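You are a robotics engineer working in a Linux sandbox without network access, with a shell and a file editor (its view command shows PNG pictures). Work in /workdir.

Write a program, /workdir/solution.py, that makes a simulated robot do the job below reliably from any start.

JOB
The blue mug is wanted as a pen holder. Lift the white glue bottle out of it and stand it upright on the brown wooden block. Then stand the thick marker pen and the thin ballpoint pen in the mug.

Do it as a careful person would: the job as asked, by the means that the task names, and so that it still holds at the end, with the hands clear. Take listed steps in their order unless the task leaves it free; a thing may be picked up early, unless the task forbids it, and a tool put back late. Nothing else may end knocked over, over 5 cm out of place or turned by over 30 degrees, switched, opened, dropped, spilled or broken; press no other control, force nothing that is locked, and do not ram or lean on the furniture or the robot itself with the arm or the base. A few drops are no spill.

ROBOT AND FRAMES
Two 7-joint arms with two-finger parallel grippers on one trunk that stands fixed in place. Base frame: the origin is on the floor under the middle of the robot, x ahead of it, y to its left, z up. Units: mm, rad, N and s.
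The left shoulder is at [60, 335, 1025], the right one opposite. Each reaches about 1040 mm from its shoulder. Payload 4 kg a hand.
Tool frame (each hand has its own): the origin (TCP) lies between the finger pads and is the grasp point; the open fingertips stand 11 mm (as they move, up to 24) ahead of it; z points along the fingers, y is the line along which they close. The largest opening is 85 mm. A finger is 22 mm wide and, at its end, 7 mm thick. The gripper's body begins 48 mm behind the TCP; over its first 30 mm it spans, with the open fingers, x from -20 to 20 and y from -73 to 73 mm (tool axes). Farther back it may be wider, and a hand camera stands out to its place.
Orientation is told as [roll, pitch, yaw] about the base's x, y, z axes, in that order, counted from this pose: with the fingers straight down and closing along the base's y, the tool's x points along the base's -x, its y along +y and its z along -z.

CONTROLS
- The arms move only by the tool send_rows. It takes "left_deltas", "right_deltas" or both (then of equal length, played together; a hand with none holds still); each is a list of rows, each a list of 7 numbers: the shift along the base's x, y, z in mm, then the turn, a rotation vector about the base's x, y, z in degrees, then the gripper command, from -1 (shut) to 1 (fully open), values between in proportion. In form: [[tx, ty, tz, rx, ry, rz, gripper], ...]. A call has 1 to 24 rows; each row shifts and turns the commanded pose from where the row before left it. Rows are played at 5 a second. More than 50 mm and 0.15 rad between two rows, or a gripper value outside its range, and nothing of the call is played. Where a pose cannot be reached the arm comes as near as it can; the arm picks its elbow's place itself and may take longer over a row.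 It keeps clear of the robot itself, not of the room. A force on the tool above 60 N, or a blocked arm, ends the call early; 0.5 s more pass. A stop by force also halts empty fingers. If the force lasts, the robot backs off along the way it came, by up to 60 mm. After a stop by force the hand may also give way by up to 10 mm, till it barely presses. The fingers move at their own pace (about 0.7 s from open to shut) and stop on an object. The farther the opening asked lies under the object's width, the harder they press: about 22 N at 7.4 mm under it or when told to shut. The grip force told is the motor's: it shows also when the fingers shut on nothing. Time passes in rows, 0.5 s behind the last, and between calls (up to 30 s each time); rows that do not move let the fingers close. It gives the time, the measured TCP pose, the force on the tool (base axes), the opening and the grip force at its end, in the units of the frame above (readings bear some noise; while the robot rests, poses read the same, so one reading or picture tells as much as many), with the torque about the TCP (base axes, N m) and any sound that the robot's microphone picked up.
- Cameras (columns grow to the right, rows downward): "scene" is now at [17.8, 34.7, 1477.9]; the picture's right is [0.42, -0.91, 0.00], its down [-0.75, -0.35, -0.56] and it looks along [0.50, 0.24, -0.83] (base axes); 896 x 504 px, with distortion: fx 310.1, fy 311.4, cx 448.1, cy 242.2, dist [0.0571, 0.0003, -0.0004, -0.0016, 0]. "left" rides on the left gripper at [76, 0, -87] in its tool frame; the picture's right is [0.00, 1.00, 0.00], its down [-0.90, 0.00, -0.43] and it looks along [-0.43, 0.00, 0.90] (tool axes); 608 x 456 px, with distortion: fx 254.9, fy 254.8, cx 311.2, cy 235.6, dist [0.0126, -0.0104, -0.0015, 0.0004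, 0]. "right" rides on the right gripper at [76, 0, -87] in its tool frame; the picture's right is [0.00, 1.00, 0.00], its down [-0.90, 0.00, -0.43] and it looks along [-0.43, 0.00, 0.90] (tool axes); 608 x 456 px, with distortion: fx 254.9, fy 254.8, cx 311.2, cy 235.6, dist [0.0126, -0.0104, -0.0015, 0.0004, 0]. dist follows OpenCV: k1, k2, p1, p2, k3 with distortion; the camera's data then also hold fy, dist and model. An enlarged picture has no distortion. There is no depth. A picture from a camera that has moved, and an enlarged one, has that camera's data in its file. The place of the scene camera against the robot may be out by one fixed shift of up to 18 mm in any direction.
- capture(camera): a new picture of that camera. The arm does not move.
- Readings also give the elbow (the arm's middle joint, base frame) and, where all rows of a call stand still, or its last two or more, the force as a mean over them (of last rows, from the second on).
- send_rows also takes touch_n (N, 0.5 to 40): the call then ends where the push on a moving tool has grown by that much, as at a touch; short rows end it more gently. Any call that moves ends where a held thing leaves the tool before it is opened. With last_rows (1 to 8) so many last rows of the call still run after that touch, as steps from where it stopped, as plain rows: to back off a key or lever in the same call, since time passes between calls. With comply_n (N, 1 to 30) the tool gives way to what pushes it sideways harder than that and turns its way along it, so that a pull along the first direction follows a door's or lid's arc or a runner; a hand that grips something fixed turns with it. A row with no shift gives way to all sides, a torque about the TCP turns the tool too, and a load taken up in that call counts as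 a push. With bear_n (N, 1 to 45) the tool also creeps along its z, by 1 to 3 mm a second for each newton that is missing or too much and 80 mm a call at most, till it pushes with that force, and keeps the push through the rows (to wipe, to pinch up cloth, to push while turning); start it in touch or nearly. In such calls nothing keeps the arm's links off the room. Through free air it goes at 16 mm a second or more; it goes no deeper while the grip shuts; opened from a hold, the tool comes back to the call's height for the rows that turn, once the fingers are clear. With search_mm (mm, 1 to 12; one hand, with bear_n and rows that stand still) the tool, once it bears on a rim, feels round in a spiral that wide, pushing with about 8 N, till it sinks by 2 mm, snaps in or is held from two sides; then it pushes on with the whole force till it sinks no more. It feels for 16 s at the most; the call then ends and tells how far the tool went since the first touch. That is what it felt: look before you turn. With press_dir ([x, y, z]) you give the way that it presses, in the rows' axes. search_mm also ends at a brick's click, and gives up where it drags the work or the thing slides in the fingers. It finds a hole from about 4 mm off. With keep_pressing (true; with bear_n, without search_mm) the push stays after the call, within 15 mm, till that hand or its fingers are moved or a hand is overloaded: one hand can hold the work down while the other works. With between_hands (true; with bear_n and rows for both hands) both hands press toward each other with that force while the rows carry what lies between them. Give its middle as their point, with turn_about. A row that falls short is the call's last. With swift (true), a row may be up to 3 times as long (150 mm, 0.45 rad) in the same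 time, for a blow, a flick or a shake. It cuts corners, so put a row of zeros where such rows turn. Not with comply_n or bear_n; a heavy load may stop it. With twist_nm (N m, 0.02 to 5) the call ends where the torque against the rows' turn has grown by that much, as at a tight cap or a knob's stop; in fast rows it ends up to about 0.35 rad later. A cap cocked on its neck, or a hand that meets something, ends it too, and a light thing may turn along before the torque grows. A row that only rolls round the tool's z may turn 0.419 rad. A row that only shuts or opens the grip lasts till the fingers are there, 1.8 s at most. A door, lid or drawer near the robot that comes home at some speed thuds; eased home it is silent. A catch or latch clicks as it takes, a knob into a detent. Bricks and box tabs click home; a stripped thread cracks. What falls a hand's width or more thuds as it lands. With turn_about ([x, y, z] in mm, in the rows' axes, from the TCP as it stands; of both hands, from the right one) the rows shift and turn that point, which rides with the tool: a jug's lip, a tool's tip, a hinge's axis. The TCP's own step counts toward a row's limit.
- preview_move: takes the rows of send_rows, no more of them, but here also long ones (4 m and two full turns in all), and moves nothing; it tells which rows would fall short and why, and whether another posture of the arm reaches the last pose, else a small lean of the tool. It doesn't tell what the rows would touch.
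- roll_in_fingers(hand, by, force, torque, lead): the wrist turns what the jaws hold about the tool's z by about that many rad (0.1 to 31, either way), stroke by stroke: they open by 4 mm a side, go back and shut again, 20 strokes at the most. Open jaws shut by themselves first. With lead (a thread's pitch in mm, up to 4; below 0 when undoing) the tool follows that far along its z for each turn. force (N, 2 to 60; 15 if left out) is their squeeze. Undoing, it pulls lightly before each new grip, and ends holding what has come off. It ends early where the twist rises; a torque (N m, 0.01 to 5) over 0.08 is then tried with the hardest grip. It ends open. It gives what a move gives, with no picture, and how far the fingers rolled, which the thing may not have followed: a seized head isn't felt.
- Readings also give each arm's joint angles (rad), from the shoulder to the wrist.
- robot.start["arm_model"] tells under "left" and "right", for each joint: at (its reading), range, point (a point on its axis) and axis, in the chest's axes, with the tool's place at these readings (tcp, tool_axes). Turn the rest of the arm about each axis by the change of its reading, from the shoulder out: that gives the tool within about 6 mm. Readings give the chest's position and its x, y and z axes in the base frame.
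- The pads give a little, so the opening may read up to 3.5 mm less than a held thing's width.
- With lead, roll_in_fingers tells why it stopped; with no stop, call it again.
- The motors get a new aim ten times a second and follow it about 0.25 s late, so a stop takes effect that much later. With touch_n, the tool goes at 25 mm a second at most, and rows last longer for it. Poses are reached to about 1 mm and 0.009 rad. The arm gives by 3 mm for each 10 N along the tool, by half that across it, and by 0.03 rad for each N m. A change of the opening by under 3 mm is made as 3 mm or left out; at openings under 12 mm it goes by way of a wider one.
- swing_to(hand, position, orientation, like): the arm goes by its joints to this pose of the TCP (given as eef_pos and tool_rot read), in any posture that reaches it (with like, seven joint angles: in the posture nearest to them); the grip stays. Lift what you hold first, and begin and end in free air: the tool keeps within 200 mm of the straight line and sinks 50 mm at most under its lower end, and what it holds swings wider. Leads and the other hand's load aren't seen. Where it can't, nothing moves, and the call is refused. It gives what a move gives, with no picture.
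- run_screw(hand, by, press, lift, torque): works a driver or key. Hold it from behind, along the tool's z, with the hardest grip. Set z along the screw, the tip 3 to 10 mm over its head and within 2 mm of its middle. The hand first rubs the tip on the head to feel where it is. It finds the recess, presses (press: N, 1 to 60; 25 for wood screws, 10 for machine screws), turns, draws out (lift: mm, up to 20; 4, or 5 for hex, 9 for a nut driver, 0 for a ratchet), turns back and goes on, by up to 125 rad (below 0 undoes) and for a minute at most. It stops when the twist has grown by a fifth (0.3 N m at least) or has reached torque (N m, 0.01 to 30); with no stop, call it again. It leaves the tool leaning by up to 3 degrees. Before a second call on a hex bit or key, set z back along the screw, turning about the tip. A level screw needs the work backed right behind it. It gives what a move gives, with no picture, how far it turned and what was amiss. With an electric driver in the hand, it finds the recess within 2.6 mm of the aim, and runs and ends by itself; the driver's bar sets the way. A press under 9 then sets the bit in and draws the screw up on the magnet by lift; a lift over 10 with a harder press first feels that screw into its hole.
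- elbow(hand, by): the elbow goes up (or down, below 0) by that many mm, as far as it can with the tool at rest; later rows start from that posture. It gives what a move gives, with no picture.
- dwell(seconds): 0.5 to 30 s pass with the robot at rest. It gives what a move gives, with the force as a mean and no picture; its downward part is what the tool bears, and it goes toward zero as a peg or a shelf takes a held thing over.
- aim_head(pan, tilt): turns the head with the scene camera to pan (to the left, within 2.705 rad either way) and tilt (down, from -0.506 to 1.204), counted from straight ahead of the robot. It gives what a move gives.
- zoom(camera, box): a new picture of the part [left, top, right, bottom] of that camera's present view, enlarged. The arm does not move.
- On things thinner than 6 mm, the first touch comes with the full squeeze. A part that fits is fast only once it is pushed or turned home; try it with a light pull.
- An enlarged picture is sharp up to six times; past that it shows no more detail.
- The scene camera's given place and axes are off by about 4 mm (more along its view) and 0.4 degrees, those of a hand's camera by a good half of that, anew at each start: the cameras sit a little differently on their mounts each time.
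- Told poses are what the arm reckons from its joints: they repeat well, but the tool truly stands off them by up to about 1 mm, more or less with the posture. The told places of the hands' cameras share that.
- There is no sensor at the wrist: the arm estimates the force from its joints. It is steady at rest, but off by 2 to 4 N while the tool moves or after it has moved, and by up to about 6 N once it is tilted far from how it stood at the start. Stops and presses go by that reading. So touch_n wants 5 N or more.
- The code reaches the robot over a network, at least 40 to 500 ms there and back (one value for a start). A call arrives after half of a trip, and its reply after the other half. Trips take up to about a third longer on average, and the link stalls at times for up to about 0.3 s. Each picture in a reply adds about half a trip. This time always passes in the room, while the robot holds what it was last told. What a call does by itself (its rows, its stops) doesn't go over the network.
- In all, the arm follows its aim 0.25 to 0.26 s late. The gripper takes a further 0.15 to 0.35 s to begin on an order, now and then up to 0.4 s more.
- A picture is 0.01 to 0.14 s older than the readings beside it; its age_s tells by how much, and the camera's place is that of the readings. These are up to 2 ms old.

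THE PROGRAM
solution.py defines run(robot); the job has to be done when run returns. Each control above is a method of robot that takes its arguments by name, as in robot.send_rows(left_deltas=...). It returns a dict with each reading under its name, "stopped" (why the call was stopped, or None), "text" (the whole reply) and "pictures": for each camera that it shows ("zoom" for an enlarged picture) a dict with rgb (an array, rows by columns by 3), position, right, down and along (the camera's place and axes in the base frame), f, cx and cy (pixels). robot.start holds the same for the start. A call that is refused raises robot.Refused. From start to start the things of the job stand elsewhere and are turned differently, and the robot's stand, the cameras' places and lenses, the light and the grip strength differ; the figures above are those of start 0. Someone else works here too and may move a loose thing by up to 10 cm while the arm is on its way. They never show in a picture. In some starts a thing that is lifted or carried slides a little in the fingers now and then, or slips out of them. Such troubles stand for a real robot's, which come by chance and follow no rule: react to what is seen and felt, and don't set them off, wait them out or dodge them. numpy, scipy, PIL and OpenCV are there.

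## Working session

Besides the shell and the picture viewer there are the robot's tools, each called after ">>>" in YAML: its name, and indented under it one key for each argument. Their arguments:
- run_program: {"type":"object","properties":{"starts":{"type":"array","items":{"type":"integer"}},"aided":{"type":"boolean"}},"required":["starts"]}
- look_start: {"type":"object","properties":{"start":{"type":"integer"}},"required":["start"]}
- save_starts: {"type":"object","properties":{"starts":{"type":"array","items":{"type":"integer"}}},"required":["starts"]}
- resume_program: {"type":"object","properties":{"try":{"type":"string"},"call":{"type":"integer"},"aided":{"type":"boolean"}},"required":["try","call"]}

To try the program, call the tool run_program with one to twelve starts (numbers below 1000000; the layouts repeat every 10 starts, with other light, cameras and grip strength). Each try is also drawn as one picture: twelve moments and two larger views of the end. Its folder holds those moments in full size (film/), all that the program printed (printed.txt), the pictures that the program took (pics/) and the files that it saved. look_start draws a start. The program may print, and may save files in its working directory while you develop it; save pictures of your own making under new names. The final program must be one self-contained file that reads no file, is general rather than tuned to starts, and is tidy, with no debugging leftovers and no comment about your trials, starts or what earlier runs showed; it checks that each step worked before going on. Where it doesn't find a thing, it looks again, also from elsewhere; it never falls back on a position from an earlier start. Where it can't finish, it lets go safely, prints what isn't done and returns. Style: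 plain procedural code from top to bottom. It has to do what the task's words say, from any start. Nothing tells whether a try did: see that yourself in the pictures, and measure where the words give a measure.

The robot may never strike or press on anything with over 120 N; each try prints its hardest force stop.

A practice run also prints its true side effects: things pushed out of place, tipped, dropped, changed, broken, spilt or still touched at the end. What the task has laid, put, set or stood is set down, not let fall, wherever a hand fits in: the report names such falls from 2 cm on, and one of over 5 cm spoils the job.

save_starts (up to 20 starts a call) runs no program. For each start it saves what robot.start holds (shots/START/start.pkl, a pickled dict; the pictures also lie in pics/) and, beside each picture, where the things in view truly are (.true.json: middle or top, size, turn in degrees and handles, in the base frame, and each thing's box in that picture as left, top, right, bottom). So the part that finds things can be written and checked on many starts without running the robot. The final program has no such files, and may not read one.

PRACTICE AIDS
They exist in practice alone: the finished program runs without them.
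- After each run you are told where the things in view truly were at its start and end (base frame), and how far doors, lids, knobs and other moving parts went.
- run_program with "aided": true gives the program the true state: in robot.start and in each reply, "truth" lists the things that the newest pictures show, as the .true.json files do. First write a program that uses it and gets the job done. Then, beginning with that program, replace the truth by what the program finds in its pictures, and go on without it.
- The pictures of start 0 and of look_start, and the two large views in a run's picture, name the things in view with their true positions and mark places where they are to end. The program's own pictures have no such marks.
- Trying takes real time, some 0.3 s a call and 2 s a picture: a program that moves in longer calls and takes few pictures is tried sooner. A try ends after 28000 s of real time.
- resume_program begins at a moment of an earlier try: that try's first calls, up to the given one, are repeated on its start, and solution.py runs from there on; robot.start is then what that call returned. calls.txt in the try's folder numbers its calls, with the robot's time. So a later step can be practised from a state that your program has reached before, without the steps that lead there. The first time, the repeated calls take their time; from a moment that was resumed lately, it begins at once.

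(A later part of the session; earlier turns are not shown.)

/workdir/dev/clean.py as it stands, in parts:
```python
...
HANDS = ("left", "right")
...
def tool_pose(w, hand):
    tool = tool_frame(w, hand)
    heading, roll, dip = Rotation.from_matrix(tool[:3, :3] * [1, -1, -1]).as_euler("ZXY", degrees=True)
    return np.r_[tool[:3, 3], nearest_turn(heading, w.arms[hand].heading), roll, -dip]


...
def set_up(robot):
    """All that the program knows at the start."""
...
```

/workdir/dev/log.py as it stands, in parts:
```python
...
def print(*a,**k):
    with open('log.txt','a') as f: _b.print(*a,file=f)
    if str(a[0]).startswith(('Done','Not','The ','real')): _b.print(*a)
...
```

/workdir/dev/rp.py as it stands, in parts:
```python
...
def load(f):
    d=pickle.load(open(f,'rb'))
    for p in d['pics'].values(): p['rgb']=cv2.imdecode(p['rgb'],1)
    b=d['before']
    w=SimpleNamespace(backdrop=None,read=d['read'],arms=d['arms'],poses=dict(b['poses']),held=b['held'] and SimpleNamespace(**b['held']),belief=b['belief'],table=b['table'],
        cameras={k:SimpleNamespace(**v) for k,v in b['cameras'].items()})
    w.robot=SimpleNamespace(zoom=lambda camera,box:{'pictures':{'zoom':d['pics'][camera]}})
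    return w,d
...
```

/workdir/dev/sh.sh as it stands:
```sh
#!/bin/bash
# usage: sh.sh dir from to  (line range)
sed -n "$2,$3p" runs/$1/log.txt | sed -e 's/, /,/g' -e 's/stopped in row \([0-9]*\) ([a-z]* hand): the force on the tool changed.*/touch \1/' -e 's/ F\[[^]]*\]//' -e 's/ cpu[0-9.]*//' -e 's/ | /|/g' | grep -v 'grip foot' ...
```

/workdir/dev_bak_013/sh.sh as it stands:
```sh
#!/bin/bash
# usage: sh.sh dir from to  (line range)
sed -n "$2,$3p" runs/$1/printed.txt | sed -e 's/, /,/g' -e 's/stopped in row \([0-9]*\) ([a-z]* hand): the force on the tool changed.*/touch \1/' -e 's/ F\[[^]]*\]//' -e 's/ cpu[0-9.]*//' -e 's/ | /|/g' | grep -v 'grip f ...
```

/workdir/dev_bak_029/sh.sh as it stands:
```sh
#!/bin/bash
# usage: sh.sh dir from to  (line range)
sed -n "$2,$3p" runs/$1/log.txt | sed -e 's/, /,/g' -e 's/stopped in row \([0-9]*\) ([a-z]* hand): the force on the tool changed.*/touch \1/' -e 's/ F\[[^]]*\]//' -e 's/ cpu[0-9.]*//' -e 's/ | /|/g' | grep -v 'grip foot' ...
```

```bash
cd /workdir; for d in runs/029_start1*; do echo "$d: $(grep -c LOOK $d/log.txt) looks; $(grep -c 'NO PLAN' $d/log.txt) noplan; $(grep -c PREVIEW $d/log.txt) preview; $(grep -c REFUSED $d/log.txt) refused; $(grep -c STOP $d/log.txt) stops; $(grep -c swing_to $d/log.txt) swings"; done; bash dev/sh.sh 029_start121 62 175
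```

```text
runs/029_start120: 21 looks; 0 noplan; 0 preview; 0 refused; 3 stops; 1 swings
runs/029_start121: 32 looks; 2 noplan; 0 preview; 0 refused; 7 stops; 0 swings
runs/029_start122: 20 looks; 0 noplan; 0 preview; 0 refused; 3 stops; 0 swings
runs/029_start123: 21 looks; 0 noplan; 0 preview; 0 refused; 3 stops; 0 swings
runs/029_start124: 19 looks; 0 noplan; 0 preview; 0 refused; 3 stops; 0 swings
runs/029_start125: 19 looks; 0 noplan; 0 preview; 0 refused; 3 stops; 0 swings
runs/029_start126: 19 looks; 0 noplan; 0 preview; 0 refused; 3 stops; 0 swings
runs/029_start127: 21 looks; 0 noplan; 0 preview; 0 refused; 3 stops; 0 swings
runs/029_start128: 28 looks; 0 noplan; 0 preview; 0 refused; 6 stops; 0 swings
runs/029_start129: 19 looks; 0 noplan; 0 preview; 0 refused; 3 stops; 0 swings
runs/029_start130: 21 looks; 0 noplan; 0 preview; 0 refused; 3 stops; 0 swings
runs/029_start131: 32 looks; 2 noplan; 0 preview; 0 refused; 9 stops; 0 swings
LOOK11 tb764.9 |mug m0.91 s1.5|bot m0.74 s1.7|blo m0.87 s1.5|mar held m0.59 s0.8 @[837,118,839] y11 e82|bal m0.65 s1.0
   t136 l n1 [826,120,901,-7,-3,43] w30.1 q[0.4,0.9,0.2,1.3,-0.2,0.2,-0.1]  
   t139 l n10 [806,124,952,-8,-3,43] w30.1 q[0.4,0.8,0.2,1.3,-0.2,0.3,-0.1]  
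   t143 l n14 [479,340,1080,-50,1,55] w30.1 q[-1.4,0.3,-0.9,2.0,-0.9,1.0,2.0]  
   t145 l n1 [479,340,1080,-50,0,55] w85.1 q[-1.4,0.3,-0.9,2.0,-0.9,1.0,2.0]  
   SWING elbow left [-1.1,0.2,-0.6,2.0,-1.0,1.1,2.0] None
LOOK12 tb764.9 |mug m0.90 s2.4|bot m0.78 s2.0|blo m0.91 s1.3|mar m0.63 s1.6 @[843,117,839] y12 e82|bal m0.65 s2.3
CLOSE_IN {'ballpoint'} None
  plan left cost1.90 goal[720,18,792,91,0,-36] ('left',-1,36,0,20) 
   t158 l n24 [674,48,999,81,0,-29] w29.1 q[0.2,0.9,-0.0,0.6,-0.5,1.5,-1.6]  
   t159 l n2 [710,20,999,91,0,-36] w29.1 q[0.2,1.0,-0.0,0.7,-0.6,1.4,-1.7]  
LOOK13 tb764.9 |mug m0.88 s1.7|bot m0.79 s2.2|blo m0.88 s1.3|mar m0.58 s0.9|bal m0.65 s2.2
  plan left cost1.95 goal[721,18,792,90,0,-36] ('left',-1,36,0,20) 
   t169 l n17 [721,17,836,90,0,-36] w29.1 q[0.2,1.1,-0.1,0.8,-0.6,1.1,-1.5]  
LOOK14 tb764.9 |mug m0.76 s0.3|bot m0.75 s1.6|blo m0.87 s1.7|mar m0.60 s0.4|bal m0.57 s2.3 @[668,29,769] y-94 e0
  plan left cost1.32 goal[672,85,792,86,0,-36] ('left',-1,36,0,20) 
   t176 l n8 [672,85,996,86,0,-36] w29.1 q[0.1,0.9,-0.1,0.9,-0.6,1.4,-1.5]  
LOOK15 tb764.9 |mug m0.90 s2.0|bot m0.77 s2.3|blo m0.89 s1.6|mar m0.63 s1.3|bal m0.62 s2.1
  plan left cost1.31 goal[671,85,792,86,0,-36] ('left',-1,36,0,20) 
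   t188 l n17 [671,85,836,86,0,-36] w29.1 q[0.1,1.0,-0.1,1.1,-0.6,1.1,-1.3]  
LOOK16 tb764.8 |mug m0.92 s2.0|bot m0.76 s1.6|blo m0.91 s1.3|mar m0.66 s0.9|bal m0.62 s2.4
  plan left cost1.30 goal[671,86,792,87,0,-36] ('left',-1,36,0,20) 
   t192 l n1 [671,86,837,86,0,-36] w29.1 q[0.1,1.0,-0.1,1.1,-0.6,1.1,-1.3]  
   t195 l n9 [671,86,803,87,0,-36] w29.1 q[0.1,1.1,-0.1,1.1,-0.6,1.0,-1.3]  
   t199 l n24 [671,87,790,86,0,-36] w29.1 q[0.1,1.1,-0.1,1.1,-0.6,1.0,-1.2] STOP touch 19
   t200 l n2 [670,85,792,87,0,-36] w29.1 q[0.1,1.1,-0.1,1.1,-0.7,1.0,-1.3]  
   t202 l n1 [671,86,792,87,0,-36] w9.3 q[0.1,1.1,-0.1,1.1,-0.6,1.0,-1.3]  
   t204 l n4 [670,86,817,87,0,-36] w9.3 q[0.1,1.0,-0.1,1.1,-0.6,1.1,-1.3]  
LOOK17 tb765.0 |mug m0.91 s1.9|bot m0.77 s1.5|blo m0.89 s1.3|mar m0.66 s0.9|bal held m0.62 s1.7 @[667,30,795] y-93 e-0
CLOSE_IN {'mug'} ballpoint
  plan left cost3.41 goal[788,136,896,-58,3,56]  [-42.2   3.5  -1.7 -14.6  -3.1  10. ]
   t213 l n24 [710,114,886,40,2,8] w0.0 q[0.4,1.0,0.2,0.7,-0.0,1.4,-1.0] STOP stopped in row 20 (left hand): the held thing left the tool; the commanded  
The ballpoint has left the fingers.
  NO PLAN
   t218 l n19 [480,340,1080,-50,0,55] w0.0 q[-1.4,0.3,-0.8,2.0,-0.9,1.0,2.0]  
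   t220 l n1 [480,340,1080,-50,0,55] w85.1 q[-1.4,0.3,-0.8,2.0,-0.9,1.0,2.0]  
   SWING elbow left [-1.1,0.2,-0.5,2.0,-1.0,1.1,2.0] None
LOOK18 tb765.0 |mug m0.89 s2.4|bot m0.78 s1.9|blo m0.90 s1.3|mar m0.61 s1.6|bal m0.53 s2.4 @[696,113,770] y-135 e0
CLOSE_IN {'ballpoint'} None
  plan left cost2.30 goal[656,74,792,-135,0,-36] ('left',1,36,0,20) 
   t233 l n19 [657,75,906,-135,0,-36] w29.1 q[0.6,0.9,-0.2,1.1,0.8,1.2,1.3]  
LOOK19 tb765.0 |mug m0.92 s1.6|bot m0.82 s1.2|blo m0.95 s1.2|mar m0.68 s0.7|bal m0.51 s2.5
  plan left cost2.29 goal[656,74,792,-136,0,-36] ('left',1,36,0,20) 
   t242 l n8 [656,74,836,-136,0,-36] w29.1 q[0.6,1.0,-0.1,1.2,0.9,1.1,1.2]  
LOOK20 tb765.0 |mug m0.91 s1.2|bot m0.81 s1.1|blo m0.93 s1.0|mar m0.69 s0.6|bal m0.51 s1.1
  plan left cost2.29 goal[656,74,792,-136,0,-36] ('left',1,36,0,20) 
   t247 l n1 [656,75,837,-136,0,-36] w29.1 q[0.6,1.0,-0.1,1.2,0.9,1.1,1.2]  
   t250 l n9 [656,74,805,-136,0,-36] w29.1 q[0.6,1.0,-0.1,1.2,0.9,1.0,1.2]  
   t254 l n24 [656,74,790,-136,0,-36] w29.1 q[0.6,1.0,-0.1,1.2,0.9,1.0,1.1] STOP touch 19
   t255 l n2 [657,75,791,-136,0,-36] w29.1 q[0.6,1.0,-0.1,1.2,0.9,1.0,1.1]  
   t257 l n1 [657,75,792,-136,0,-36] w9.3 q[0.6,1.0,-0.1,1.2,0.9,1.0,1.1]  
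   t258 l n4 [657,75,818,-136,0,-36] w9.3 q[0.6,1.0,-0.1,1.2,0.9,1.0,1.2]  
LOOK21 tb765.0 |mug m0.90 s1.0|bot m0.82 s1.2|blo m0.94 s1.0|mar m0.71 s0.6|bal held m-0.33 s0.4 @[696,113,795] y-136 e-0
CLOSE_IN {'mug'} ballpoint
  plan left cost3.57 goal[790,132,896,-65,6,52]  [-48.7   6.3   1.6 -12.7  -2.2   9.5]
   t264 l n24 [658,76,818,-135,0,-35] w0.0 q[0.6,1.0,-0.1,1.2,0.9,1.1,1.2] STOP stopped in row 1 (left hand): the held thing left the tool; the commanded p 
The ballpoint has left the fingers.
  NO PLAN
   t270 l n22 [481,341,1079,-50,0,55] w0.0 q[-1.2,0.2,-0.6,2.0,-1.0,1.1,2.0]  
   t272 l n1 [481,340,1079,-50,0,55] w85.1 q[-1.2,0.2,-0.6,2.0,-1.0,1.1,2.0]  
   SWING elbow left [-1.2,0.2,-0.6,2.0,-1.0,1.1,2.0] None
LOOK22 tb765.0 |mug m0.89 s2.4|bot m0.78 s1.9|blo m0.89 s1.3|mar m0.61 s1.6|bal m0.51 s2.5 @[695,111,770] y-136 e0
CLOSE_IN {'ballpoint'} None
  plan left cost2.29 goal[655,72,792,-136,0,-36] ('left',1,36,0,20) 
   t283 l n19 [655,73,906,-135,0,-36] w28.8 q[0.6,0.9,-0.2,1.1,0.8,1.2,1.3]  
LOOK23 tb765.0 |mug m0.91 s1.6|bot m0.82 s1.2|blo m0.95 s1.3|mar m0.67 s0.7|bal m0.51 s2.5
  plan left cost2.30 goal[654,70,792,-135,0,-36] ('left',1,36,0,20) 
   t291 l n8 [654,69,837,-135,0,-36] w28.8 q[0.6,1.0,-0.2,1.2,0.9,1.1,1.2]  
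LOOK24 tb765.0 |mug m0.91 s1.2|bot m0.81 s1.1|blo m0.95 s1.0|mar m0.70 s0.6|bal m0.52 s1.2
  plan left cost2.31 goal[654,70,792,-135,0,-36] ('left',1,36,0,20) 
   t296 l n1 [654,70,838,-135,0,-36] w28.8 q[0.6,1.0,-0.2,1.2,0.9,1.1,1.2]  
   t299 l n9 [655,69,804,-135,0,-36] w28.8 q[0.6,1.0,-0.1,1.2,0.9,1.1,1.1]  
   t303 l n24 [655,68,790,-135,0,-36] w28.8 q[0.6,1.1,-0.1,1.2,0.9,1.1,1.1] STOP touch 18
   t304 l n2 [654,71,793,-134,0,-36] w28.8 q[0.6,1.0,-0.1,1.2,0.9,1.1,1.1]  
   t306 l n1 [654,71,793,-134,0,-36] w9.0 q[0.6,1.0,-0.1,1.2,0.9,1.1,1.1]  
   t307 l n4 [654,70,817,-134,0,-36] w9.0 q[0.6,1.0,-0.1,1.2,0.9,1.1,1.2]  
LOOK25 tb765.0 |mug m0.90 s1.0|bot m0.82 s1.2|blo m0.94 s1.0|mar m0.69 s0.6|bal held m0.16 s0.3 @[693,110,794] y-134 e0
CLOSE_IN {'mug'} ballpoint
  plan left cost3.41 goal[794,123,895,-48,3,50]  [-31.3   2.6   3.8 -14.7  -6.5   7. ]
   t318 l n24 [740,104,902,-84,2,23] w9.0 q[-0.0,1.1,-0.5,0.7,0.1,1.2,1.2]  
   t323 l n21 [794,115,1048,-48,3,50] w9.0 q[-0.2,0.8,-0.6,1.2,-0.2,0.6,0.9]  
LOOK26 tb765.0 |mug m0.90 s1.5|bot m0.79 s1.8|blo m0.89 s1.3|mar m0.69 s0.9|bal held m0.64 s1.5 @[812,102,994] y-85 e86
  plan left cost2.95 goal[791,123,893,-48,3,50]  [-31.3   2.6   3.8 -14.7  -6.5   7. ]
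   t330 l n6 [792,114,999,-48,2,50] w9.0 q[-0.2,0.8,-0.7,1.3,-0.2,0.5,0.9]  
LOOK27 tb765.0 |mug m0.90 s1.5|bot m0.82 s1.9|blo m0.90 s1.2|mar m0.69 s1.0|bal held m0.54 s1.1 @[810,102,942] y-79 e86
  plan left cost2.62 goal[791,122,895,-48,3,50]  [-31.3   2.6   3.8 -14.7  -6.5   7. ]
   t334 l n1 [792,114,1001,-48,3,50] w9.0 q[-0.2,0.8,-0.6,1.3,-0.2,0.5,0.9]  
   t340 l n24 [792,121,908,-48,3,50] w9.0 q[-0.3,1.0,-0.7,1.4,-0.1,0.3,1.0]  
   t343 l n13 [791,122,895,-48,3,50] w9.0 q[-0.3,1.0,-0.7,1.4,-0.1,0.3,1.0]  
LOOK28 tb765.0 |mug m0.90 s1.4|bot m0.76 s1.7|blo m0.91 s1.3|mar m0.64 s1.3|bal held m0.35 s0.4 @[809,110,838] y-82 e85
   t347 l n1 [791,122,895,-48,3,50] w20.8 q[-0.3,1.0,-0.7,1.4,-0.1,0.2,1.0]  
   t350 l n10 [774,138,945,-48,3,50] w20.8 q[-0.3,0.9,-0.7,1.4,-0.1,0.3,1.0]  
   t354 l n14 [481,340,1080,-50,0,55] w20.8 q[-1.3,0.2,-0.7,2.0,-0.9,1.1,2.0]  
   t355 l n1 [481,340,1080,-50,0,55] w84.8 q[-1.3,0.2,-0.7,2.0,-0.9,1.1,2.0]  
   SWING elbow left [-0.9,0.2,-0.3,2.0,-1.0,1.2,2.1] None
LOOK29 tb765.0 |mug m0.91 s2.1|bot m0.79 s2.0|blo m0.91 s1.2|mar m0.57 s1.4|bal UNSEEN m-0.13 s0.9
LOOK30 tb765.0 |mug m0.88 s2.8|bot m0.75 s2.2|blo m0.89 s1.5|mar m0.52 s1.7|bal UNSEEN m-0.16 s0.9
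   t367 l n10 [660,132,1090,-25,0,25] w84.8 q[0.4,0.5,0.2,1.2,-0.2,1.1,0.3]  
LOOK31 tb765.0 |mug m0.83 s2.4|bot m0.79 s2.5|blo m0.87 s1.5|mar m0.50 s1.8|bal UNSEEN m-0.03 s0.8
   t373 l n10 [480,339,1080,-50,0,55] w84.8 q[-0.9,0.2,-0.3,2.0,-1.0,1.2,2.1]  
   t376 r n10 [660,-130,1090,25,0,25] w85.1 q[0.7,0.5,0.7,1.2,-0.5,1.1,0.4]  
LOOK32 tb765.0 |mug m0.79 s2.6|bot m0.76 s2.2|blo m0.88 s1.3|mar UNSEEN m0.18 s1.9|bal m0.43 s1.0 @[796,119,831] y44 e83
   t382 r n10 [480,-340,1082,50,0,55] w85.1 q[-0.3,0.2,0.4,2.0,-1.1,1.3,2.1]  
Done: the glue bottle stands on the block,and both pens stand in the mug.
real 488 100
```

```bash
cd /workdir; bash dev/sh.sh 029_start128 34 125; head -8 runs/029_start120/log.txt | cut -c1-150
```

```text
CLOSE_IN {'marker'} None
  plan left cost1.46 goal[634,138,797,-106,0,-36] ('left',-1,36,0,20) 
   t78 l n17 [634,138,910,-106,0,-36] w38.3 q[0.6,1.0,0.0,1.0,0.6,1.5,1.1]  
LOOK7 tb766.3 |mug m0.95 s1.4|bot m0.73 s1.0|blo m0.90 s0.9|mar m0.71 s2.1|bal m0.62 s1.5
  plan left cost1.46 goal[634,137,793,-106,0,-36] ('left',-1,36,0,20) 
   t84 l n8 [634,138,838,-106,0,-36] w38.3 q[0.6,1.0,0.0,1.0,0.6,1.3,1.0]  
LOOK8 tb766.7 |mug m0.95 s1.4|bot m0.73 s1.0|blo m0.91 s0.7|mar m0.71 s1.3|bal m0.61 s1.4
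  plan left cost1.48 goal[634,136,794,-105,0,-36] ('left',-1,36,0,20) 
   t87 l n1 [634,136,839,-106,0,-36] w38.3 q[0.6,1.0,0.0,1.0,0.6,1.4,1.0]  
   t90 l n9 [633,136,806,-105,0,-36] w38.3 q[0.6,1.1,0.0,1.0,0.6,1.3,1.0]  
   t95 l n24 [634,135,790,-106,0,-36] w38.3 q[0.6,1.1,0.0,1.0,0.6,1.3,1.0] STOP touch 22
   t96 l n2 [633,136,792,-105,0,-36] w38.3 q[0.6,1.1,0.0,1.0,0.6,1.3,1.0]  
   t97 l n1 [633,136,792,-105,0,-36] w0.0 q[0.6,1.1,0.0,1.0,0.6,1.3,1.0]  
   t98 l n1 [633,136,792,-105,0,-36] w38.1 q[0.6,1.1,0.0,1.0,0.6,1.3,1.0]  
   t100 l n6 [635,136,839,-105,0,-36] w38.1 q[0.6,1.0,0.0,1.0,0.6,1.4,1.0]  
   t104 l n19 [480,340,1080,-50,0,55] w38.1 q[-0.9,0.2,-0.3,2.0,-1.0,1.2,2.1]  
   t106 l n1 [480,339,1079,-50,0,55] w85.3 q[-0.9,0.2,-0.3,2.0,-1.0,1.2,2.1]  
   SWING elbow left [-0.9,0.2,-0.3,2.0,-1.0,1.2,2.1] None
LOOK9 tb766.7 |mug m0.89 s2.0|bot m0.71 s1.7|blo m0.87 s1.3|mar m0.69 s2.5 @[680,103,776] y72 e0|bal m0.62 s2.0
CLOSE_IN {'marker'} None
  plan right cost2.06 goal[661,46,794,-108,0,-36] ('right',-1,36,0,20) 
   t116 r n24 [636,-8,909,-86,0,-23] w37.5 q[0.3,0.9,-0.2,1.0,-0.3,1.1,-1.7]  
   t117 r n4 [661,46,908,-108,0,-36] w37.5 q[0.3,0.8,-0.2,1.3,-0.5,0.7,-1.9]  
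LOOK10 tb766.3 |mug m0.82 s1.9|bot m0.72 s1.1|blo m0.89 s0.7|mar m0.66 s2.6|bal m0.70 s1.8
  plan right cost2.06 goal[662,46,793,-108,0,-36] ('right',-1,36,0,20) 
   t123 r n8 [662,47,838,-108,0,-36] w37.5 q[0.2,0.9,-0.2,1.3,-0.6,0.6,-1.8]  
LOOK11 tb766.1 |mug m0.81 s1.2|bot m0.70 s1.4|blo m0.89 s0.8|mar m0.71 s2.3|bal m0.75 s1.1
  plan right cost2.06 goal[662,46,793,-108,0,-36] ('right',-1,36,0,20) 
   t126 r n1 [662,46,838,-108,0,-36] w37.5 q[0.2,0.9,-0.2,1.3,-0.5,0.6,-1.8]  
   t128 r n9 [663,47,805,-108,0,-36] w37.5 q[0.2,1.0,-0.3,1.3,-0.6,0.5,-1.8]  
   t133 r n24 [663,46,790,-108,0,-36] w37.5 q[0.2,1.0,-0.3,1.3,-0.6,0.5,-1.7] STOP touch 22
   t134 r n2 [662,47,792,-108,0,-36] w37.5 q[0.2,1.0,-0.3,1.3,-0.6,0.5,-1.7]  
   t136 r n1 [662,47,792,-108,0,-36] w16.7 q[0.2,1.0,-0.3,1.3,-0.6,0.5,-1.7]  
   t137 r n4 [662,48,818,-108,0,-36] w0.0 q[0.2,1.0,-0.3,1.3,-0.6,0.5,-1.8] STOP stopped in row 4 (right hand): the held thing left the tool; the commanded  
The marker has left the fingers.
   t142 r n24 [525,-245,1014,10,0,32] w0.0 q[-0.2,0.1,-0.4,2.0,0.1,0.4,-0.1]  
   t146 r n7 [480,-340,1080,50,0,55] w0.0 q[-1.4,0.3,-0.9,2.0,-0.9,1.0,1.9]  
   t147 r n1 [480,-340,1080,50,0,55] w85.3 q[-1.4,0.3,-0.9,2.0,-0.9,1.0,1.9]  
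   SWING elbow right [-1.2,0.2,-0.7,2.0,-1.0,1.1,2.0] None
LOOK12 tb765.9 |mug m0.89 s2.8|bot m0.70 s2.3|blo m0.87 s1.7|mar m0.69 s2.6 @[681,102,775] y72 e0|bal m0.58 s2.8
CLOSE_IN {'marker'} None
  plan right cost2.05 goal[662,45,793,-108,0,-36] ('right',-1,36,0,20) 
   t160 r n24 [637,-11,909,-85,0,-23] w37.5 q[0.3,0.9,-0.1,1.0,-0.3,1.1,-1.7]  
   t161 r n4 [662,44,908,-108,0,-36] w37.5 q[0.3,0.8,-0.2,1.3,-0.5,0.7,-1.9]  
LOOK13 tb765.9 |mug m0.81 s1.9|bot m0.72 s1.1|blo m0.90 s0.7|mar m0.68 s2.6|bal m0.70 s1.8
  plan right cost2.05 goal[663,45,793,-108,0,-36] ('right',-1,36,0,20) 
   t167 r n8 [663,45,837,-108,0,-36] w37.5 q[0.2,0.9,-0.2,1.3,-0.6,0.6,-1.8]  
LOOK14 tb765.8 |mug m0.81 s1.2|bot m0.70 s1.4|blo m0.88 s0.8|mar m0.71 s2.3|bal m0.74 s1.1
  plan right cost2.05 goal[663,45,793,-108,0,-36] ('right',-1,36,0,20) 
   t170 r n1 [663,45,838,-108,0,-36] w37.5 q[0.2,0.9,-0.2,1.3,-0.6,0.6,-1.8]  
   t173 r n9 [662,44,805,-108,0,-36] w37.5 q[0.2,1.0,-0.3,1.3,-0.6,0.5,-1.8]  
   t178 r n24 [663,44,790,-108,0,-36] w37.5 q[0.2,1.0,-0.3,1.3,-0.6,0.5,-1.7] STOP touch 22
   t179 r n2 [663,45,792,-108,0,-36] w37.5 q[0.2,1.0,-0.3,1.3,-0.6,0.5,-1.7]  
   t180 r n1 [663,45,792,-108,0,-36] w16.7 q[0.2,1.0,-0.3,1.3,-0.6,0.5,-1.7]  
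   t181 r n4 [662,45,817,-108,0,-36] w16.7 q[0.2,1.0,-0.2,1.3,-0.6,0.6,-1.8]  
LOOK15 tb765.9 |mug m0.83 s1.0|bot m0.71 s1.5|blo m0.90 s0.8|mar held m0.74 s1.6 @[681,101,799] y72 e-0|bal m0.75 s1.0 @[722,-41,770] y-87 e0
CLOSE_IN {'mug'} marker
  plan right cost1.57 goal[822,107,899,41,2,52]  [10.8  2.3  2.4  7.7 -1.5 -2. ]
   t189 r n24 [657,9,905,-46,1,14] w16.7 q[0.7,1.0,0.1,0.7,0.1,1.4,-1.4]  
   t195 r n24 [798,92,1015,14,2,39] w16.7 q[0.6,1.0,-0.1,0.6,0.3,0.9,-0.5]  
   t197 r n9 [829,107,1014,42,2,52] w16.7 q[0.3,1.0,-0.5,0.8,0.2,0.5,0.2]  
LOOK16 tb765.9 |mug m0.86 s1.5|bot m0.77 s1.9|blo m0.87 s0.5|mar held m0.35 s1.0 @[841,121,954] y112 e-88|bal m0.61 s1.8
  plan right cost1.07 goal[823,106,899,41,2,48]  [10.8  2.3  2.4  7.7 -1.5 -2. ]
   t201 r n2 [830,106,1014,41,2,48] w16.7 q[0.3,1.0,-0.5,0.7,0.2,0.7,0.2]  
   t206 r n24 [825,106,918,42,2,49] w16.7 q[0.3,1.1,-0.5,0.9,0.2,0.4,0.2]  
   t207 r n2 [824,106,912,41,2,48] w16.7 q[0.3,1.1,-0.5,0.9,0.2,0.4,0.2]  
   t210 r n13 [823,106,902,41,2,49] w16.7 q[0.3,1.1,-0.5,0.9,0.2,0.4,0.2]  
LOOK17 tb765.9 |mug m0.85 s1.5|bot m0.57 s0.3|blo m0.82 s0.5|mar held m0.16 s0.7 @[833,118,841] y175 e-87|bal m0.62 s1.8
   t213 r n1 [822,106,900,41,2,48] w30.5 q[0.3,1.1,-0.5,0.9,0.2,0.4,0.2]  
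   t216 r n10 [808,91,952,41,2,48] w30.5 q[0.2,1.0,-0.5,1.0,0.2,0.4,0.2]  
   t220 r n19 [480,-340,1080,50,0,55] w30.5 q[-1.7,0.5,-1.4,2.0,-0.5,0.8,1.6]  
   t222 r n1 [480,-339,1080,50,0,55] w85.3 q[-1.7,0.5,-1.4,2.0,-0.5,0.8,1.6]  
   SWING elbow right [-1.3,0.2,-0.8,2.0,-0.9,1.1,2.0] None
LOOK18 tb765.9 |mug m0.90 s2.4|bot m0.72 s2.0|blo m0.89 s1.5|mar m0.65 s1.5 @[826,118,841] y-163 e-87|bal m0.67 s2.3
CLOSE_IN {'ballpoint'} None
  plan left cost1.95 goal[719,17,793,90,0,-36] ('left',-1,36,0,20) 
   t236 l n24 [689,45,952,79,0,-29] w29.2 q[0.2,1.0,0.1,0.6,-0.6,1.5,-1.5]  
   t237 l n2 [719,17,952,91,0,-36] w29.2 q[0.2,1.0,0.1,0.7,-0.7,1.4,-1.6]  
LOOK19 tb765.9 |mug m0.87 s1.7|bot m0.72 s1.9|blo m0.90 s1.4|mar UNSEEN m-0.01 s0.3|bal m0.64 s2.4
  plan left cost1.95 goal[720,17,793,90,0,-36] ('left',-1,36,0,20) 
   t245 l n12 [719,16,837,90,0,-36] w29.2 q[0.2,1.1,0.1,0.8,-0.7,1.2,-1.5]  
LOOK20 tb765.9 |mug m0.83 s0.3|bot m0.63 s1.9|blo m0.59 s1.7|mar m0.67 s0.3|bal m0.63 s2.2
  plan left cost1.95 goal[720,17,793,90,0,-36] ('left',-1,36,0,20) 
   t250 l n1 [720,18,839,90,0,-36] w29.2 q[0.2,1.1,0.1,0.8,-0.7,1.2,-1.5]  
   t252 l n9 [720,15,806,90,0,-36] w29.2 q[0.2,1.2,0.0,0.8,-0.7,1.1,-1.4]  
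   t257 l n24 [720,18,790,90,0,-36] w29.2 q[0.2,1.2,0.0,0.8,-0.7,1.1,-1.4] STOP touch 22
   t258 l n2 [720,16,792,90,0,-36] w29.2 q[0.2,1.2,0.0,0.8,-0.7,1.1,-1.4]  
   t259 l n1 [720,16,792,90,0,-36] w8.9 q[0.2,1.2,0.0,0.8,-0.7,1.1,-1.4]  
   t261 l n4 [720,16,817,90,0,-36] w8.9 q[0.2,1.2,0.0,0.8,-0.7,1.1,-1.5]  
   t7 l n24 [423, 419, 1112, 27, 0, 37] w85.1 F[0.4, -1.4, 0.5] q[0.1, -0.3, 0.1, 2.1, 0.4, 0.8, -0.7]  
   t10 l n12 [481, 339, 1080, -50, 0, 55] w85.1 F[3.2, 1.3, 2.3] q[1.5, -0.9, 1.3, 2.0, 0.3, 0.7, 0.8]  
   t15 r n22 [479, -340, 1080, 50, 0, 55] w85.1 F[0.5, 3.1, -1.1] q[-0.9, 0.2, -0.3, 2.0, -1.0, 1.2, 2.1]  
BENCH True 769.9346829288111
   SWING swing_to left [-0.8, 0.2, -0.1, 2.0, -1.0, 1.2, 2.1] None
LOOK1 tb768.7 cpu6.9  | mug m0.92 s2.0 | bot m0.82 s1.8 @[769, 123, 863] y-94 e90 | blo m0.95 s1.8 @[833, -57, 769] y95 e90 | mar m0.74 s2.8 @[594, -3
CLOSE_IN {'bottle'} None
  plan left cost0.95 goal[762, 125, 924, -17, 0, 40] ('left', 0, 40)  cpu0.5
```

>>> save_starts:
  starts: [120,108]

```text
shots/120: start.pkl, pics/000_scene.true.json, pics/000_right.true.json, pics/000_left.true.json
shots/108: start.pkl, pics/000_scene.true.json, pics/000_right.true.json, pics/000_left.true.json
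```

```bash
cd /workdir; python - <<'EOF'
import pickle,glob,numpy as np
np.set_printoptions(precision=2,suppress=True,linewidth=200)
for f in sorted(glob.glob('shots/*/start.pkl'),key=lambda f:int(f.split('/')[1])):
    s=pickle.load(open(f,'rb'))
    print(f[6:9],*[f"{np.round(s[h+'_eef_pos'])} {np.array(s[h+'_tool_rot'])} {np.array(s[h+'_joint angles'])}" for h in('left','right')])
EOF
for d in runs/02*_start*; do [ -f $d/log.txt ] && echo $d $(grep -m3 "^   t" $d/log.txt | awk '{print $2,$3}' | tr '\n' ' '); done | grep -v "l n2[12] r n2[12]"
```

```text
0/s [ 425.  176. 1134.] [0. 0. 0.] [ 0.02  0.23 -0.5   1.34  0.11  1.6   2.63] [ 440. -134. 1118.] [ 0. -0.  0.] [ 0.08  0.33 -0.58  1.29  0.17  1.57  2.51]
1/s [ 404.  220. 1128.] [0. 0. 0.] [-0.21  0.15 -0.62  1.46  0.09  1.56  2.74] [ 426. -173. 1083.] [0. 0. 0.] [-0.26  0.32 -0.91  1.48  0.26  1.46  2.48]
2/s [ 423.  181. 1121.] [0. 0. 0.] [ 0.07  0.21 -0.4   1.4   0.08  1.55  2.67] [ 437. -144. 1089.] [ 0.  0. -0.] [-0.05  0.34 -0.73  1.4   0.22  1.49  2.47]
3/s [ 350.  137. 1175.] [-0.  0.  0.] [ 0.46  0.09 -0.14  1.35  0.01  1.7   2.54] [ 412. -204. 1128.] [ 0. -0.  0.] [-0.49  0.3  -1.14  1.42  0.27  1.59  2.52]
4/s [ 359.  115. 1148.] [0. 0. 0.] [ 0.53  0.13 -0.11  1.39  0.01  1.62  2.5 ] [ 415. -199. 1110.] [0. 0. 0.] [-0.49  0.34 -1.19  1.46  0.31  1.55  2.46]
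5/s [ 430.  165. 1136.] [0. 0. 0.] [ 0.13  0.24 -0.39  1.31  0.09  1.6   2.63] [ 426. -173. 1135.] [ 0.  0. -0.] [-0.03  0.25 -0.58  1.33  0.13  1.6   2.61]
6/s [ 437.  143. 1122.] [0. 0. 0.] [ 0.1   0.3  -0.52  1.3   0.14  1.58  2.55] [ 335. -171. 1179.] [0. 0. 0.] [ 0.35  0.02 -0.18  1.41  0.    1.71  2.62]
7/s [ 440.  134. 1141.] [ 0.  0. -0.] [ 0.13  0.32 -0.52  1.22  0.16  1.64  2.53] [ 344. -154. 1177.] [0. 0. 0.] [ 0.5   0.06 -0.06  1.38  0.    1.71  2.58]
8/s [ 422.  183. 1119.] [0. 0. 0.] [-0.35  0.33 -1.05  1.4   0.28  1.58  2.47] [ 445. -115. 1103.] [ 0. -0.  0.] [ 0.16  0.35 -0.52  1.29  0.17  1.54  2.48]
9/s [ 411.  206. 1086.] [0. 0. 0.] [-0.07  0.18 -0.49  1.56  0.08  1.43  2.72] [ 419. -191. 1161.] [ 0. -0. -0.] [-0.07  0.21 -0.58  1.28  0.12  1.68  2.65]
10/ [ 433.  153. 1122.] [-0. -0. -0.] [ 0.02  0.29 -0.59  1.33  0.15  1.57  2.55] [ 435. -150. 1130.] [0. 0. 0.] [ 0.03  0.29 -0.6   1.29  0.17  1.6   2.54]
11/ [ 416.  197. 1075.] [0. 0. 0.] [-0.46  0.34 -1.12  1.55  0.3   1.44  2.46] [ 437. -142. 1128.] [ 0.  0. -0.] [ 0.05  0.31 -0.6   1.28  0.17  1.6   2.52]
12/ [ 355.  125. 1176.] [0. 0. 0.] [ 0.49  0.12 -0.14  1.32  0.02  1.71  2.52] [ 354. -128. 1176.] [0. 0. 0.] [ 0.59  0.11 -0.01  1.33  0.    1.71  2.54]
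13/ [ 441.  129. 1139.] [0. 0. 0.] [ 0.17  0.32 -0.47  1.21  0.14  1.64  2.53] [ 400. -227. 1137.] [ 0. -0. -0.] [-0.7   0.36 -1.43  1.44  0.36  1.64  2.45]
14/ [ 357.  118. 1178.] [0. 0. 0.] [ 0.58  0.13 -0.04  1.3   0.    1.72  2.52] [ 416. -196. 1153.] [0. 0. 0.] [-0.23  0.23 -0.77  1.32  0.16  1.65  2.62]
15/ [ 434.  150. 1139.] [0. 0. 0.] [ 0.14  0.27 -0.43  1.27  0.11  1.62  2.59] [ 423. -180. 1118.] [ 0. -0.  0.] [-0.21  0.27 -0.81  1.4   0.2   1.55  2.56]
16/ [ 436.  147. 1100.] [-0.  0.  0.] [ 0.06  0.3  -0.55  1.38  0.15  1.51  2.55] [ 466. -279. 1096.] [ 0.  0. -0.] [-0.69  0.59 -1.46  1.41  0.59  1.64  2.45]
17/ [ 362.  104. 1159.] [0. 0. 0.] [ 0.67  0.15  0.04  1.33 -0.01  1.66  2.51] [ 466. -281. 1084.] [ 0.  0. -0.] [-0.7   0.6  -1.47  1.44  0.6   1.62  2.43]
18/ [ 412.  204. 1092.] [-0.  0. -0.] [-0.49  0.31 -1.12  1.52  0.28  1.48  2.51] [ 447. -110. 1124.] [ 0. -0.  0.] [ 0.24  0.35 -0.43  1.22  0.14  1.6   2.5 ]
19/ [ 434.  152. 1127.] [0. 0. 0.] [ 0.01  0.29 -0.62  1.31  0.17  1.59  2.54] [ 427. -170. 1104.] [0. 0. 0.] [-0.18  0.3  -0.81  1.42  0.21  1.52  2.52]
108 [ 399.  229. 1120.] [0. 0. 0.] [ 2.27 -0.41  1.51  1.55  0.41  1.61  2.4 ] [ 366.  -86. 1161.] [0. 0. 0.] [ 0.67  0.19 -0.    1.28  0.    1.67  2.47]
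120 [ 308.  577. 1177.] [ 0.  0. -0.] [-0.4   0.09  0.44  1.35 -0.04  1.71 -2.31] [ 440. -134. 1076.] [0. 0. 0.] [-0.02  0.36 -0.73  1.41  0.24  1.46  2.44]
runs/029_start120 l n24 l n12 r n22
```

>>> save_starts:
  starts: [300,301,302,303,304,305,306,307,308,309,310,311,312,313,314,315,316,317,318,319]

```text
shots/300: start.pkl, pics/000_scene.true.json, pics/000_right.true.json, pics/000_left.true.json
shots/301: start.pkl, pics/000_scene.true.json, pics/000_right.true.json, pics/000_left.true.json
shots/302: start.pkl, pics/000_scene.true.json, pics/000_right.true.json, pics/000_left.true.json
shots/303: start.pkl, pics/000_scene.true.json, pics/000_right.true.json, pics/000_left.true.json
shots/304: start.pkl, pics/000_scene.true.json, pics/000_right.true.json, pics/000_left.true.json
shots/305: start.pkl, pics/000_scene.true.json, pics/000_right.true.json, pics/000_left.true.json
shots/306: start.pkl, pics/000_scene.true.json, pics/000_right.true.json, pics/000_left.true.json
shots/307: start.pkl, pics/000_scene.true.json, pics/000_right.true.json, pics/000_left.true.json
shots/308: start.pkl, pics/000_scene.true.json, pics/000_right.true.json, pics/000_left.true.json
shots/309: start.pkl, pics/000_scene.true.json, pics/000_right.true.json, pics/000_left.true.json
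shots/310: start.pkl, pics/000_scene.true.json, pics/000_right.true.json, pics/000_left.true.json
shots/311: start.pkl, pics/000_scene.true.json, pics/000_right.true.json, pics/000_left.true.json
shots/312: start.pkl, pics/000_scene.true.json, pics/000_right.true.json, pics/000_left.true.json
shots/313: start.pkl, pics/000_scene.true.json, pics/000_right.true.json, pics/000_left.true.json
shots/314: start.pkl, pics/000_scene.true.json, pics/000_right.true.json, pics/000_left.true.json
shots/315: start.pkl, pics/000_scene.true.json, pics/000_right.true.json, pics/000_left.true.json
shots/316: start.pkl, pics/000_scene.true.json, pics/000_right.true.json, pics/000_left.true.json
shots/317: start.pkl, pics/000_scene.true.json, pics/000_right.true.json, pics/000_left.true.json
shots/318: start.pkl, pics/000_scene.true.json, pics/000_right.true.json, pics/000_left.true.json
shots/319: start.pkl, pics/000_scene.true.json, pics/000_right.true.json, pics/000_left.true.json
```

>>> save_starts:
  starts: [320,321,322,323,324,325,326,327,328,329,330,331,332,333,334,335,336,337,338,339]

```text
shots/320: start.pkl, pics/000_scene.true.json, pics/000_right.true.json, pics/000_left.true.json
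shots/321: start.pkl, pics/000_scene.true.json, pics/000_right.true.json, pics/000_left.true.json
shots/322: start.pkl, pics/000_scene.true.json, pics/000_right.true.json, pics/000_left.true.json
shots/323: start.pkl, pics/000_scene.true.json, pics/000_right.true.json, pics/000_left.true.json
shots/324: start.pkl, pics/000_scene.true.json, pics/000_right.true.json, pics/000_left.true.json
shots/325: start.pkl, pics/000_scene.true.json, pics/000_right.true.json, pics/000_left.true.json
shots/326: start.pkl, pics/000_scene.true.json, pics/000_right.true.json, pics/000_left.true.json
shots/327: start.pkl, pics/000_scene.true.json, pics/000_right.true.json, pics/000_left.true.json
shots/328: start.pkl, pics/000_scene.true.json, pics/000_right.true.json, pics/000_left.true.json
shots/329: start.pkl, pics/000_scene.true.json, pics/000_right.true.json, pics/000_left.true.json
shots/330: start.pkl, pics/000_scene.true.json, pics/000_right.true.json, pics/000_left.true.json
shots/331: start.pkl, pics/000_scene.true.json, pics/000_right.true.json, pics/000_left.true.json
shots/332: start.pkl, pics/000_scene.true.json, pics/000_right.true.json, pics/000_left.true.json
shots/333: start.pkl, pics/000_scene.true.json, pics/000_right.true.json, pics/000_left.true.json
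shots/334: start.pkl, pics/000_scene.true.json, pics/000_right.true.json, pics/000_left.true.json
shots/335: start.pkl, pics/000_scene.true.json, pics/000_right.true.json, pics/000_left.true.json
shots/336: start.pkl, pics/000_scene.true.json, pics/000_right.true.json, pics/000_left.true.json
shots/337: start.pkl, pics/000_scene.true.json, pics/000_right.true.json, pics/000_left.true.json
shots/338: start.pkl, pics/000_scene.true.json, pics/000_right.true.json, pics/000_left.true.json
shots/339: start.pkl, pics/000_scene.true.json, pics/000_right.true.json, pics/000_left.true.json
```

>>> save_starts:
  starts: [340,341,342,343,344,345,346,347,348,349,350,351,352,353,354,355,356,357,358,359]

```text
shots/340: start.pkl, pics/000_scene.true.json, pics/000_right.true.json, pics/000_left.true.json
shots/341: start.pkl, pics/000_scene.true.json, pics/000_right.true.json, pics/000_left.true.json
shots/342: start.pkl, pics/000_scene.true.json, pics/000_right.true.json, pics/000_left.true.json
shots/343: start.pkl, pics/000_scene.true.json, pics/000_right.true.json, pics/000_left.true.json
shots/344: start.pkl, pics/000_scene.true.json, pics/000_right.true.json, pics/000_left.true.json
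shots/345: start.pkl, pics/000_scene.true.json, pics/000_right.true.json, pics/000_left.true.json
shots/346: start.pkl, pics/000_scene.true.json, pics/000_right.true.json, pics/000_left.true.json
shots/347: start.pkl, pics/000_scene.true.json, pics/000_right.true.json, pics/000_left.true.json
shots/348: start.pkl, pics/000_scene.true.json, pics/000_right.true.json, pics/000_left.true.json
shots/349: start.pkl, pics/000_scene.true.json, pics/000_right.true.json, pics/000_left.true.json
shots/350: start.pkl, pics/000_scene.true.json, pics/000_right.true.json, pics/000_left.true.json
shots/351: start.pkl, pics/000_scene.true.json, pics/000_right.true.json, pics/000_left.true.json
shots/352: start.pkl, pics/000_scene.true.json, pics/000_right.true.json, pics/000_left.true.json
shots/353: start.pkl, pics/000_scene.true.json, pics/000_right.true.json, pics/000_left.true.json
shots/354: start.pkl, pics/000_scene.true.json, pics/000_right.true.json, pics/000_left.true.json
shots/355: start.pkl, pics/000_scene.true.json, pics/000_right.true.json, pics/000_left.true.json
shots/356: start.pkl, pics/000_scene.true.json, pics/000_right.true.json, pics/000_left.true.json
shots/357: start.pkl, pics/000_scene.true.json, pics/000_right.true.json, pics/000_left.true.json
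shots/358: start.pkl, pics/000_scene.true.json, pics/000_right.true.json, pics/000_left.true.json
shots/359: start.pkl, pics/000_scene.true.json, pics/000_right.true.json, pics/000_left.true.json
```

>>> save_starts:
  starts: [360,361,362,363,364,365,366,367,368,369,370,371,372,373,374,375,376,377,378,379]

```text
shots/360: start.pkl, pics/000_scene.true.json, pics/000_right.true.json, pics/000_left.true.json
shots/361: start.pkl, pics/000_scene.true.json, pics/000_right.true.json, pics/000_left.true.json
shots/362: start.pkl, pics/000_scene.true.json, pics/000_right.true.json, pics/000_left.true.json
shots/363: start.pkl, pics/000_scene.true.json, pics/000_right.true.json, pics/000_left.true.json
shots/364: start.pkl, pics/000_scene.true.json, pics/000_right.true.json, pics/000_left.true.json
shots/365: start.pkl, pics/000_scene.true.json, pics/000_right.true.json, pics/000_left.true.json
shots/366: start.pkl, pics/000_scene.true.json, pics/000_right.true.json, pics/000_left.true.json
shots/367: start.pkl, pics/000_scene.true.json, pics/000_right.true.json, pics/000_left.true.json
shots/368: start.pkl, pics/000_scene.true.json, pics/000_right.true.json, pics/000_left.true.json
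shots/369: start.pkl, pics/000_scene.true.json, pics/000_right.true.json, pics/000_left.true.json
shots/370: start.pkl, pics/000_scene.true.json, pics/000_right.true.json, pics/000_left.true.json
shots/371: start.pkl, pics/000_scene.true.json, pics/000_right.true.json, pics/000_left.true.json
shots/372: start.pkl, pics/000_scene.true.json, pics/000_right.true.json, pics/000_left.true.json
shots/373: start.pkl, pics/000_scene.true.json, pics/000_right.true.json, pics/000_left.true.json
shots/374: start.pkl, pics/000_scene.true.json, pics/000_right.true.json, pics/000_left.true.json
shots/375: start.pkl, pics/000_scene.true.json, pics/000_right.true.json, pics/000_left.true.json
shots/376: start.pkl, pics/000_scene.true.json, pics/000_right.true.json, pics/000_left.true.json
shots/377: start.pkl, pics/000_scene.true.json, pics/000_right.true.json, pics/000_left.true.json
shots/378: start.pkl, pics/000_scene.true.json, pics/000_right.true.json, pics/000_left.true.json
shots/379: start.pkl, pics/000_scene.true.json, pics/000_right.true.json, pics/000_left.true.json
```

>>> save_starts:
  starts: [380,381,382,383,384,385,386,387,388,389,390,391,392,393,394,395,396,397,398,399]

```text
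shots/380: start.pkl, pics/000_scene.true.json, pics/000_right.true.json, pics/000_left.true.json
shots/381: start.pkl, pics/000_scene.true.json, pics/000_right.true.json, pics/000_left.true.json
shots/382: start.pkl, pics/000_scene.true.json, pics/000_right.true.json, pics/000_left.true.json
shots/383: start.pkl, pics/000_scene.true.json, pics/000_right.true.json, pics/000_left.true.json
shots/384: start.pkl, pics/000_scene.true.json, pics/000_right.true.json, pics/000_left.true.json
shots/385: start.pkl, pics/000_scene.true.json, pics/000_right.true.json, pics/000_left.true.json
shots/386: start.pkl, pics/000_scene.true.json, pics/000_right.true.json, pics/000_left.true.json
shots/387: start.pkl, pics/000_scene.true.json, pics/000_right.true.json, pics/000_left.true.json
shots/388: start.pkl, pics/000_scene.true.json, pics/000_right.true.json, pics/000_left.true.json
shots/389: start.pkl, pics/000_scene.true.json, pics/000_right.true.json, pics/000_left.true.json
shots/390: start.pkl, pics/000_scene.true.json, pics/000_right.true.json, pics/000_left.true.json
shots/391: start.pkl, pics/000_scene.true.json, pics/000_right.true.json, pics/000_left.true.json
shots/392: start.pkl, pics/000_scene.true.json, pics/000_right.true.json, pics/000_left.true.json
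shots/393: start.pkl, pics/000_scene.true.json, pics/000_right.true.json, pics/000_left.true.json
shots/394: start.pkl, pics/000_scene.true.json, pics/000_right.true.json, pics/000_left.true.json
shots/395: start.pkl, pics/000_scene.true.json, pics/000_right.true.json, pics/000_left.true.json
shots/396: start.pkl, pics/000_scene.true.json, pics/000_right.true.json, pics/000_left.true.json
shots/397: start.pkl, pics/000_scene.true.json, pics/000_right.true.json, pics/000_left.true.json
shots/398: start.pkl, pics/000_scene.true.json, pics/000_right.true.json, pics/000_left.true.json
shots/399: start.pkl, pics/000_scene.true.json, pics/000_right.true.json, pics/000_left.true.json
```

```bash
cd /workdir; python - <<'EOF'
import pickle,glob,numpy as np
exec(open('dev/clean.py').read())
np.set_printoptions(precision=2,suppress=True,linewidth=200)
for f in sorted(glob.glob('shots/*/start.pkl'),key=lambda f:int(f.split('/')[1])):
    s=pickle.load(open(f,'rb')); w=set_up(SimpleNamespace(start=s))
    for h in HANDS:
        q=np.array(s[h+'_joint angles']); p=np.array(s[h+'_eef_pos'])
        if q[1]<0 or q[6]<2 or abs(p[1])>300 or abs(p[1])<70 or p[2]<1060 or p[0]>480 or p[0]<320 or np.abs(s[h+'_tool_rot']).max()>0.05:
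            print(f[6:9],h,np.round(p),np.array(s[h+'_tool_rot']),q,np.round(tool_pose(w,h)[3]),np.round(s[h+'_elbow']))
EOF
```

```text
108 left [ 399.  229. 1120.] [0. 0. 0.] [ 2.27 -0.41  1.51  1.55  0.41  1.61  2.4 ] -180.0 [ 173.  446. 1413.]
120 left [ 308.  577. 1177.] [ 0.  0. -0.] [-0.4   0.09  0.44  1.35 -0.04  1.71 -2.31] 180.0 [  94.  351. 1444.]
311 right [ 450.  -97. 1051.] [0. 0. 0.] [ 0.26  0.39 -0.42  1.4   0.16  1.39  2.46] 180.0 [ 213. -296. 1415.]
320 left [ 481.  254. 1073.] [-0.  0.  0.] [-0.58  0.58 -1.33  1.41  0.56  1.57  2.44] -180.0 [ 244.  462. 1379.]
321 left [ 482.  321. 1087.] [0. 0. 0.] [-0.6   0.39 -0.93  1.4   0.31  1.5   2.82] -180.0 [ 185.  425. 1415.]
345 right [ 481. -255. 1075.] [-0. -0. -0.] [-0.6   0.68 -1.5   1.41  0.68  1.65  2.33] 180.0 [ 268. -486. 1356.]
353 left [ 324.  560. 1151.] [ 0.  0. -0.] [-0.71  0.09  0.01  1.43 -0.    1.62 -2.42] 180.0 [  84.  358. 1444.]
381 left [ 496.  322. 1077.] [ 0. -0.  0.] [-0.61  0.46 -0.99  1.38  0.38  1.5   2.78] -180.0 [ 204.  440. 1405.]
384 right [ 480. -255. 1086.] [ 0. -0. -0.] [-0.56  0.54 -1.26  1.38  0.5   1.58  2.49] 180.0 [ 232. -449. 1390.]
386 right [ 403. -223. 1167.] [ 0. -0. -0.] [ 2.34 -0.34  1.61  1.38  0.35  1.73  2.48] 180.0 [ 161. -418. 1424.]
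```

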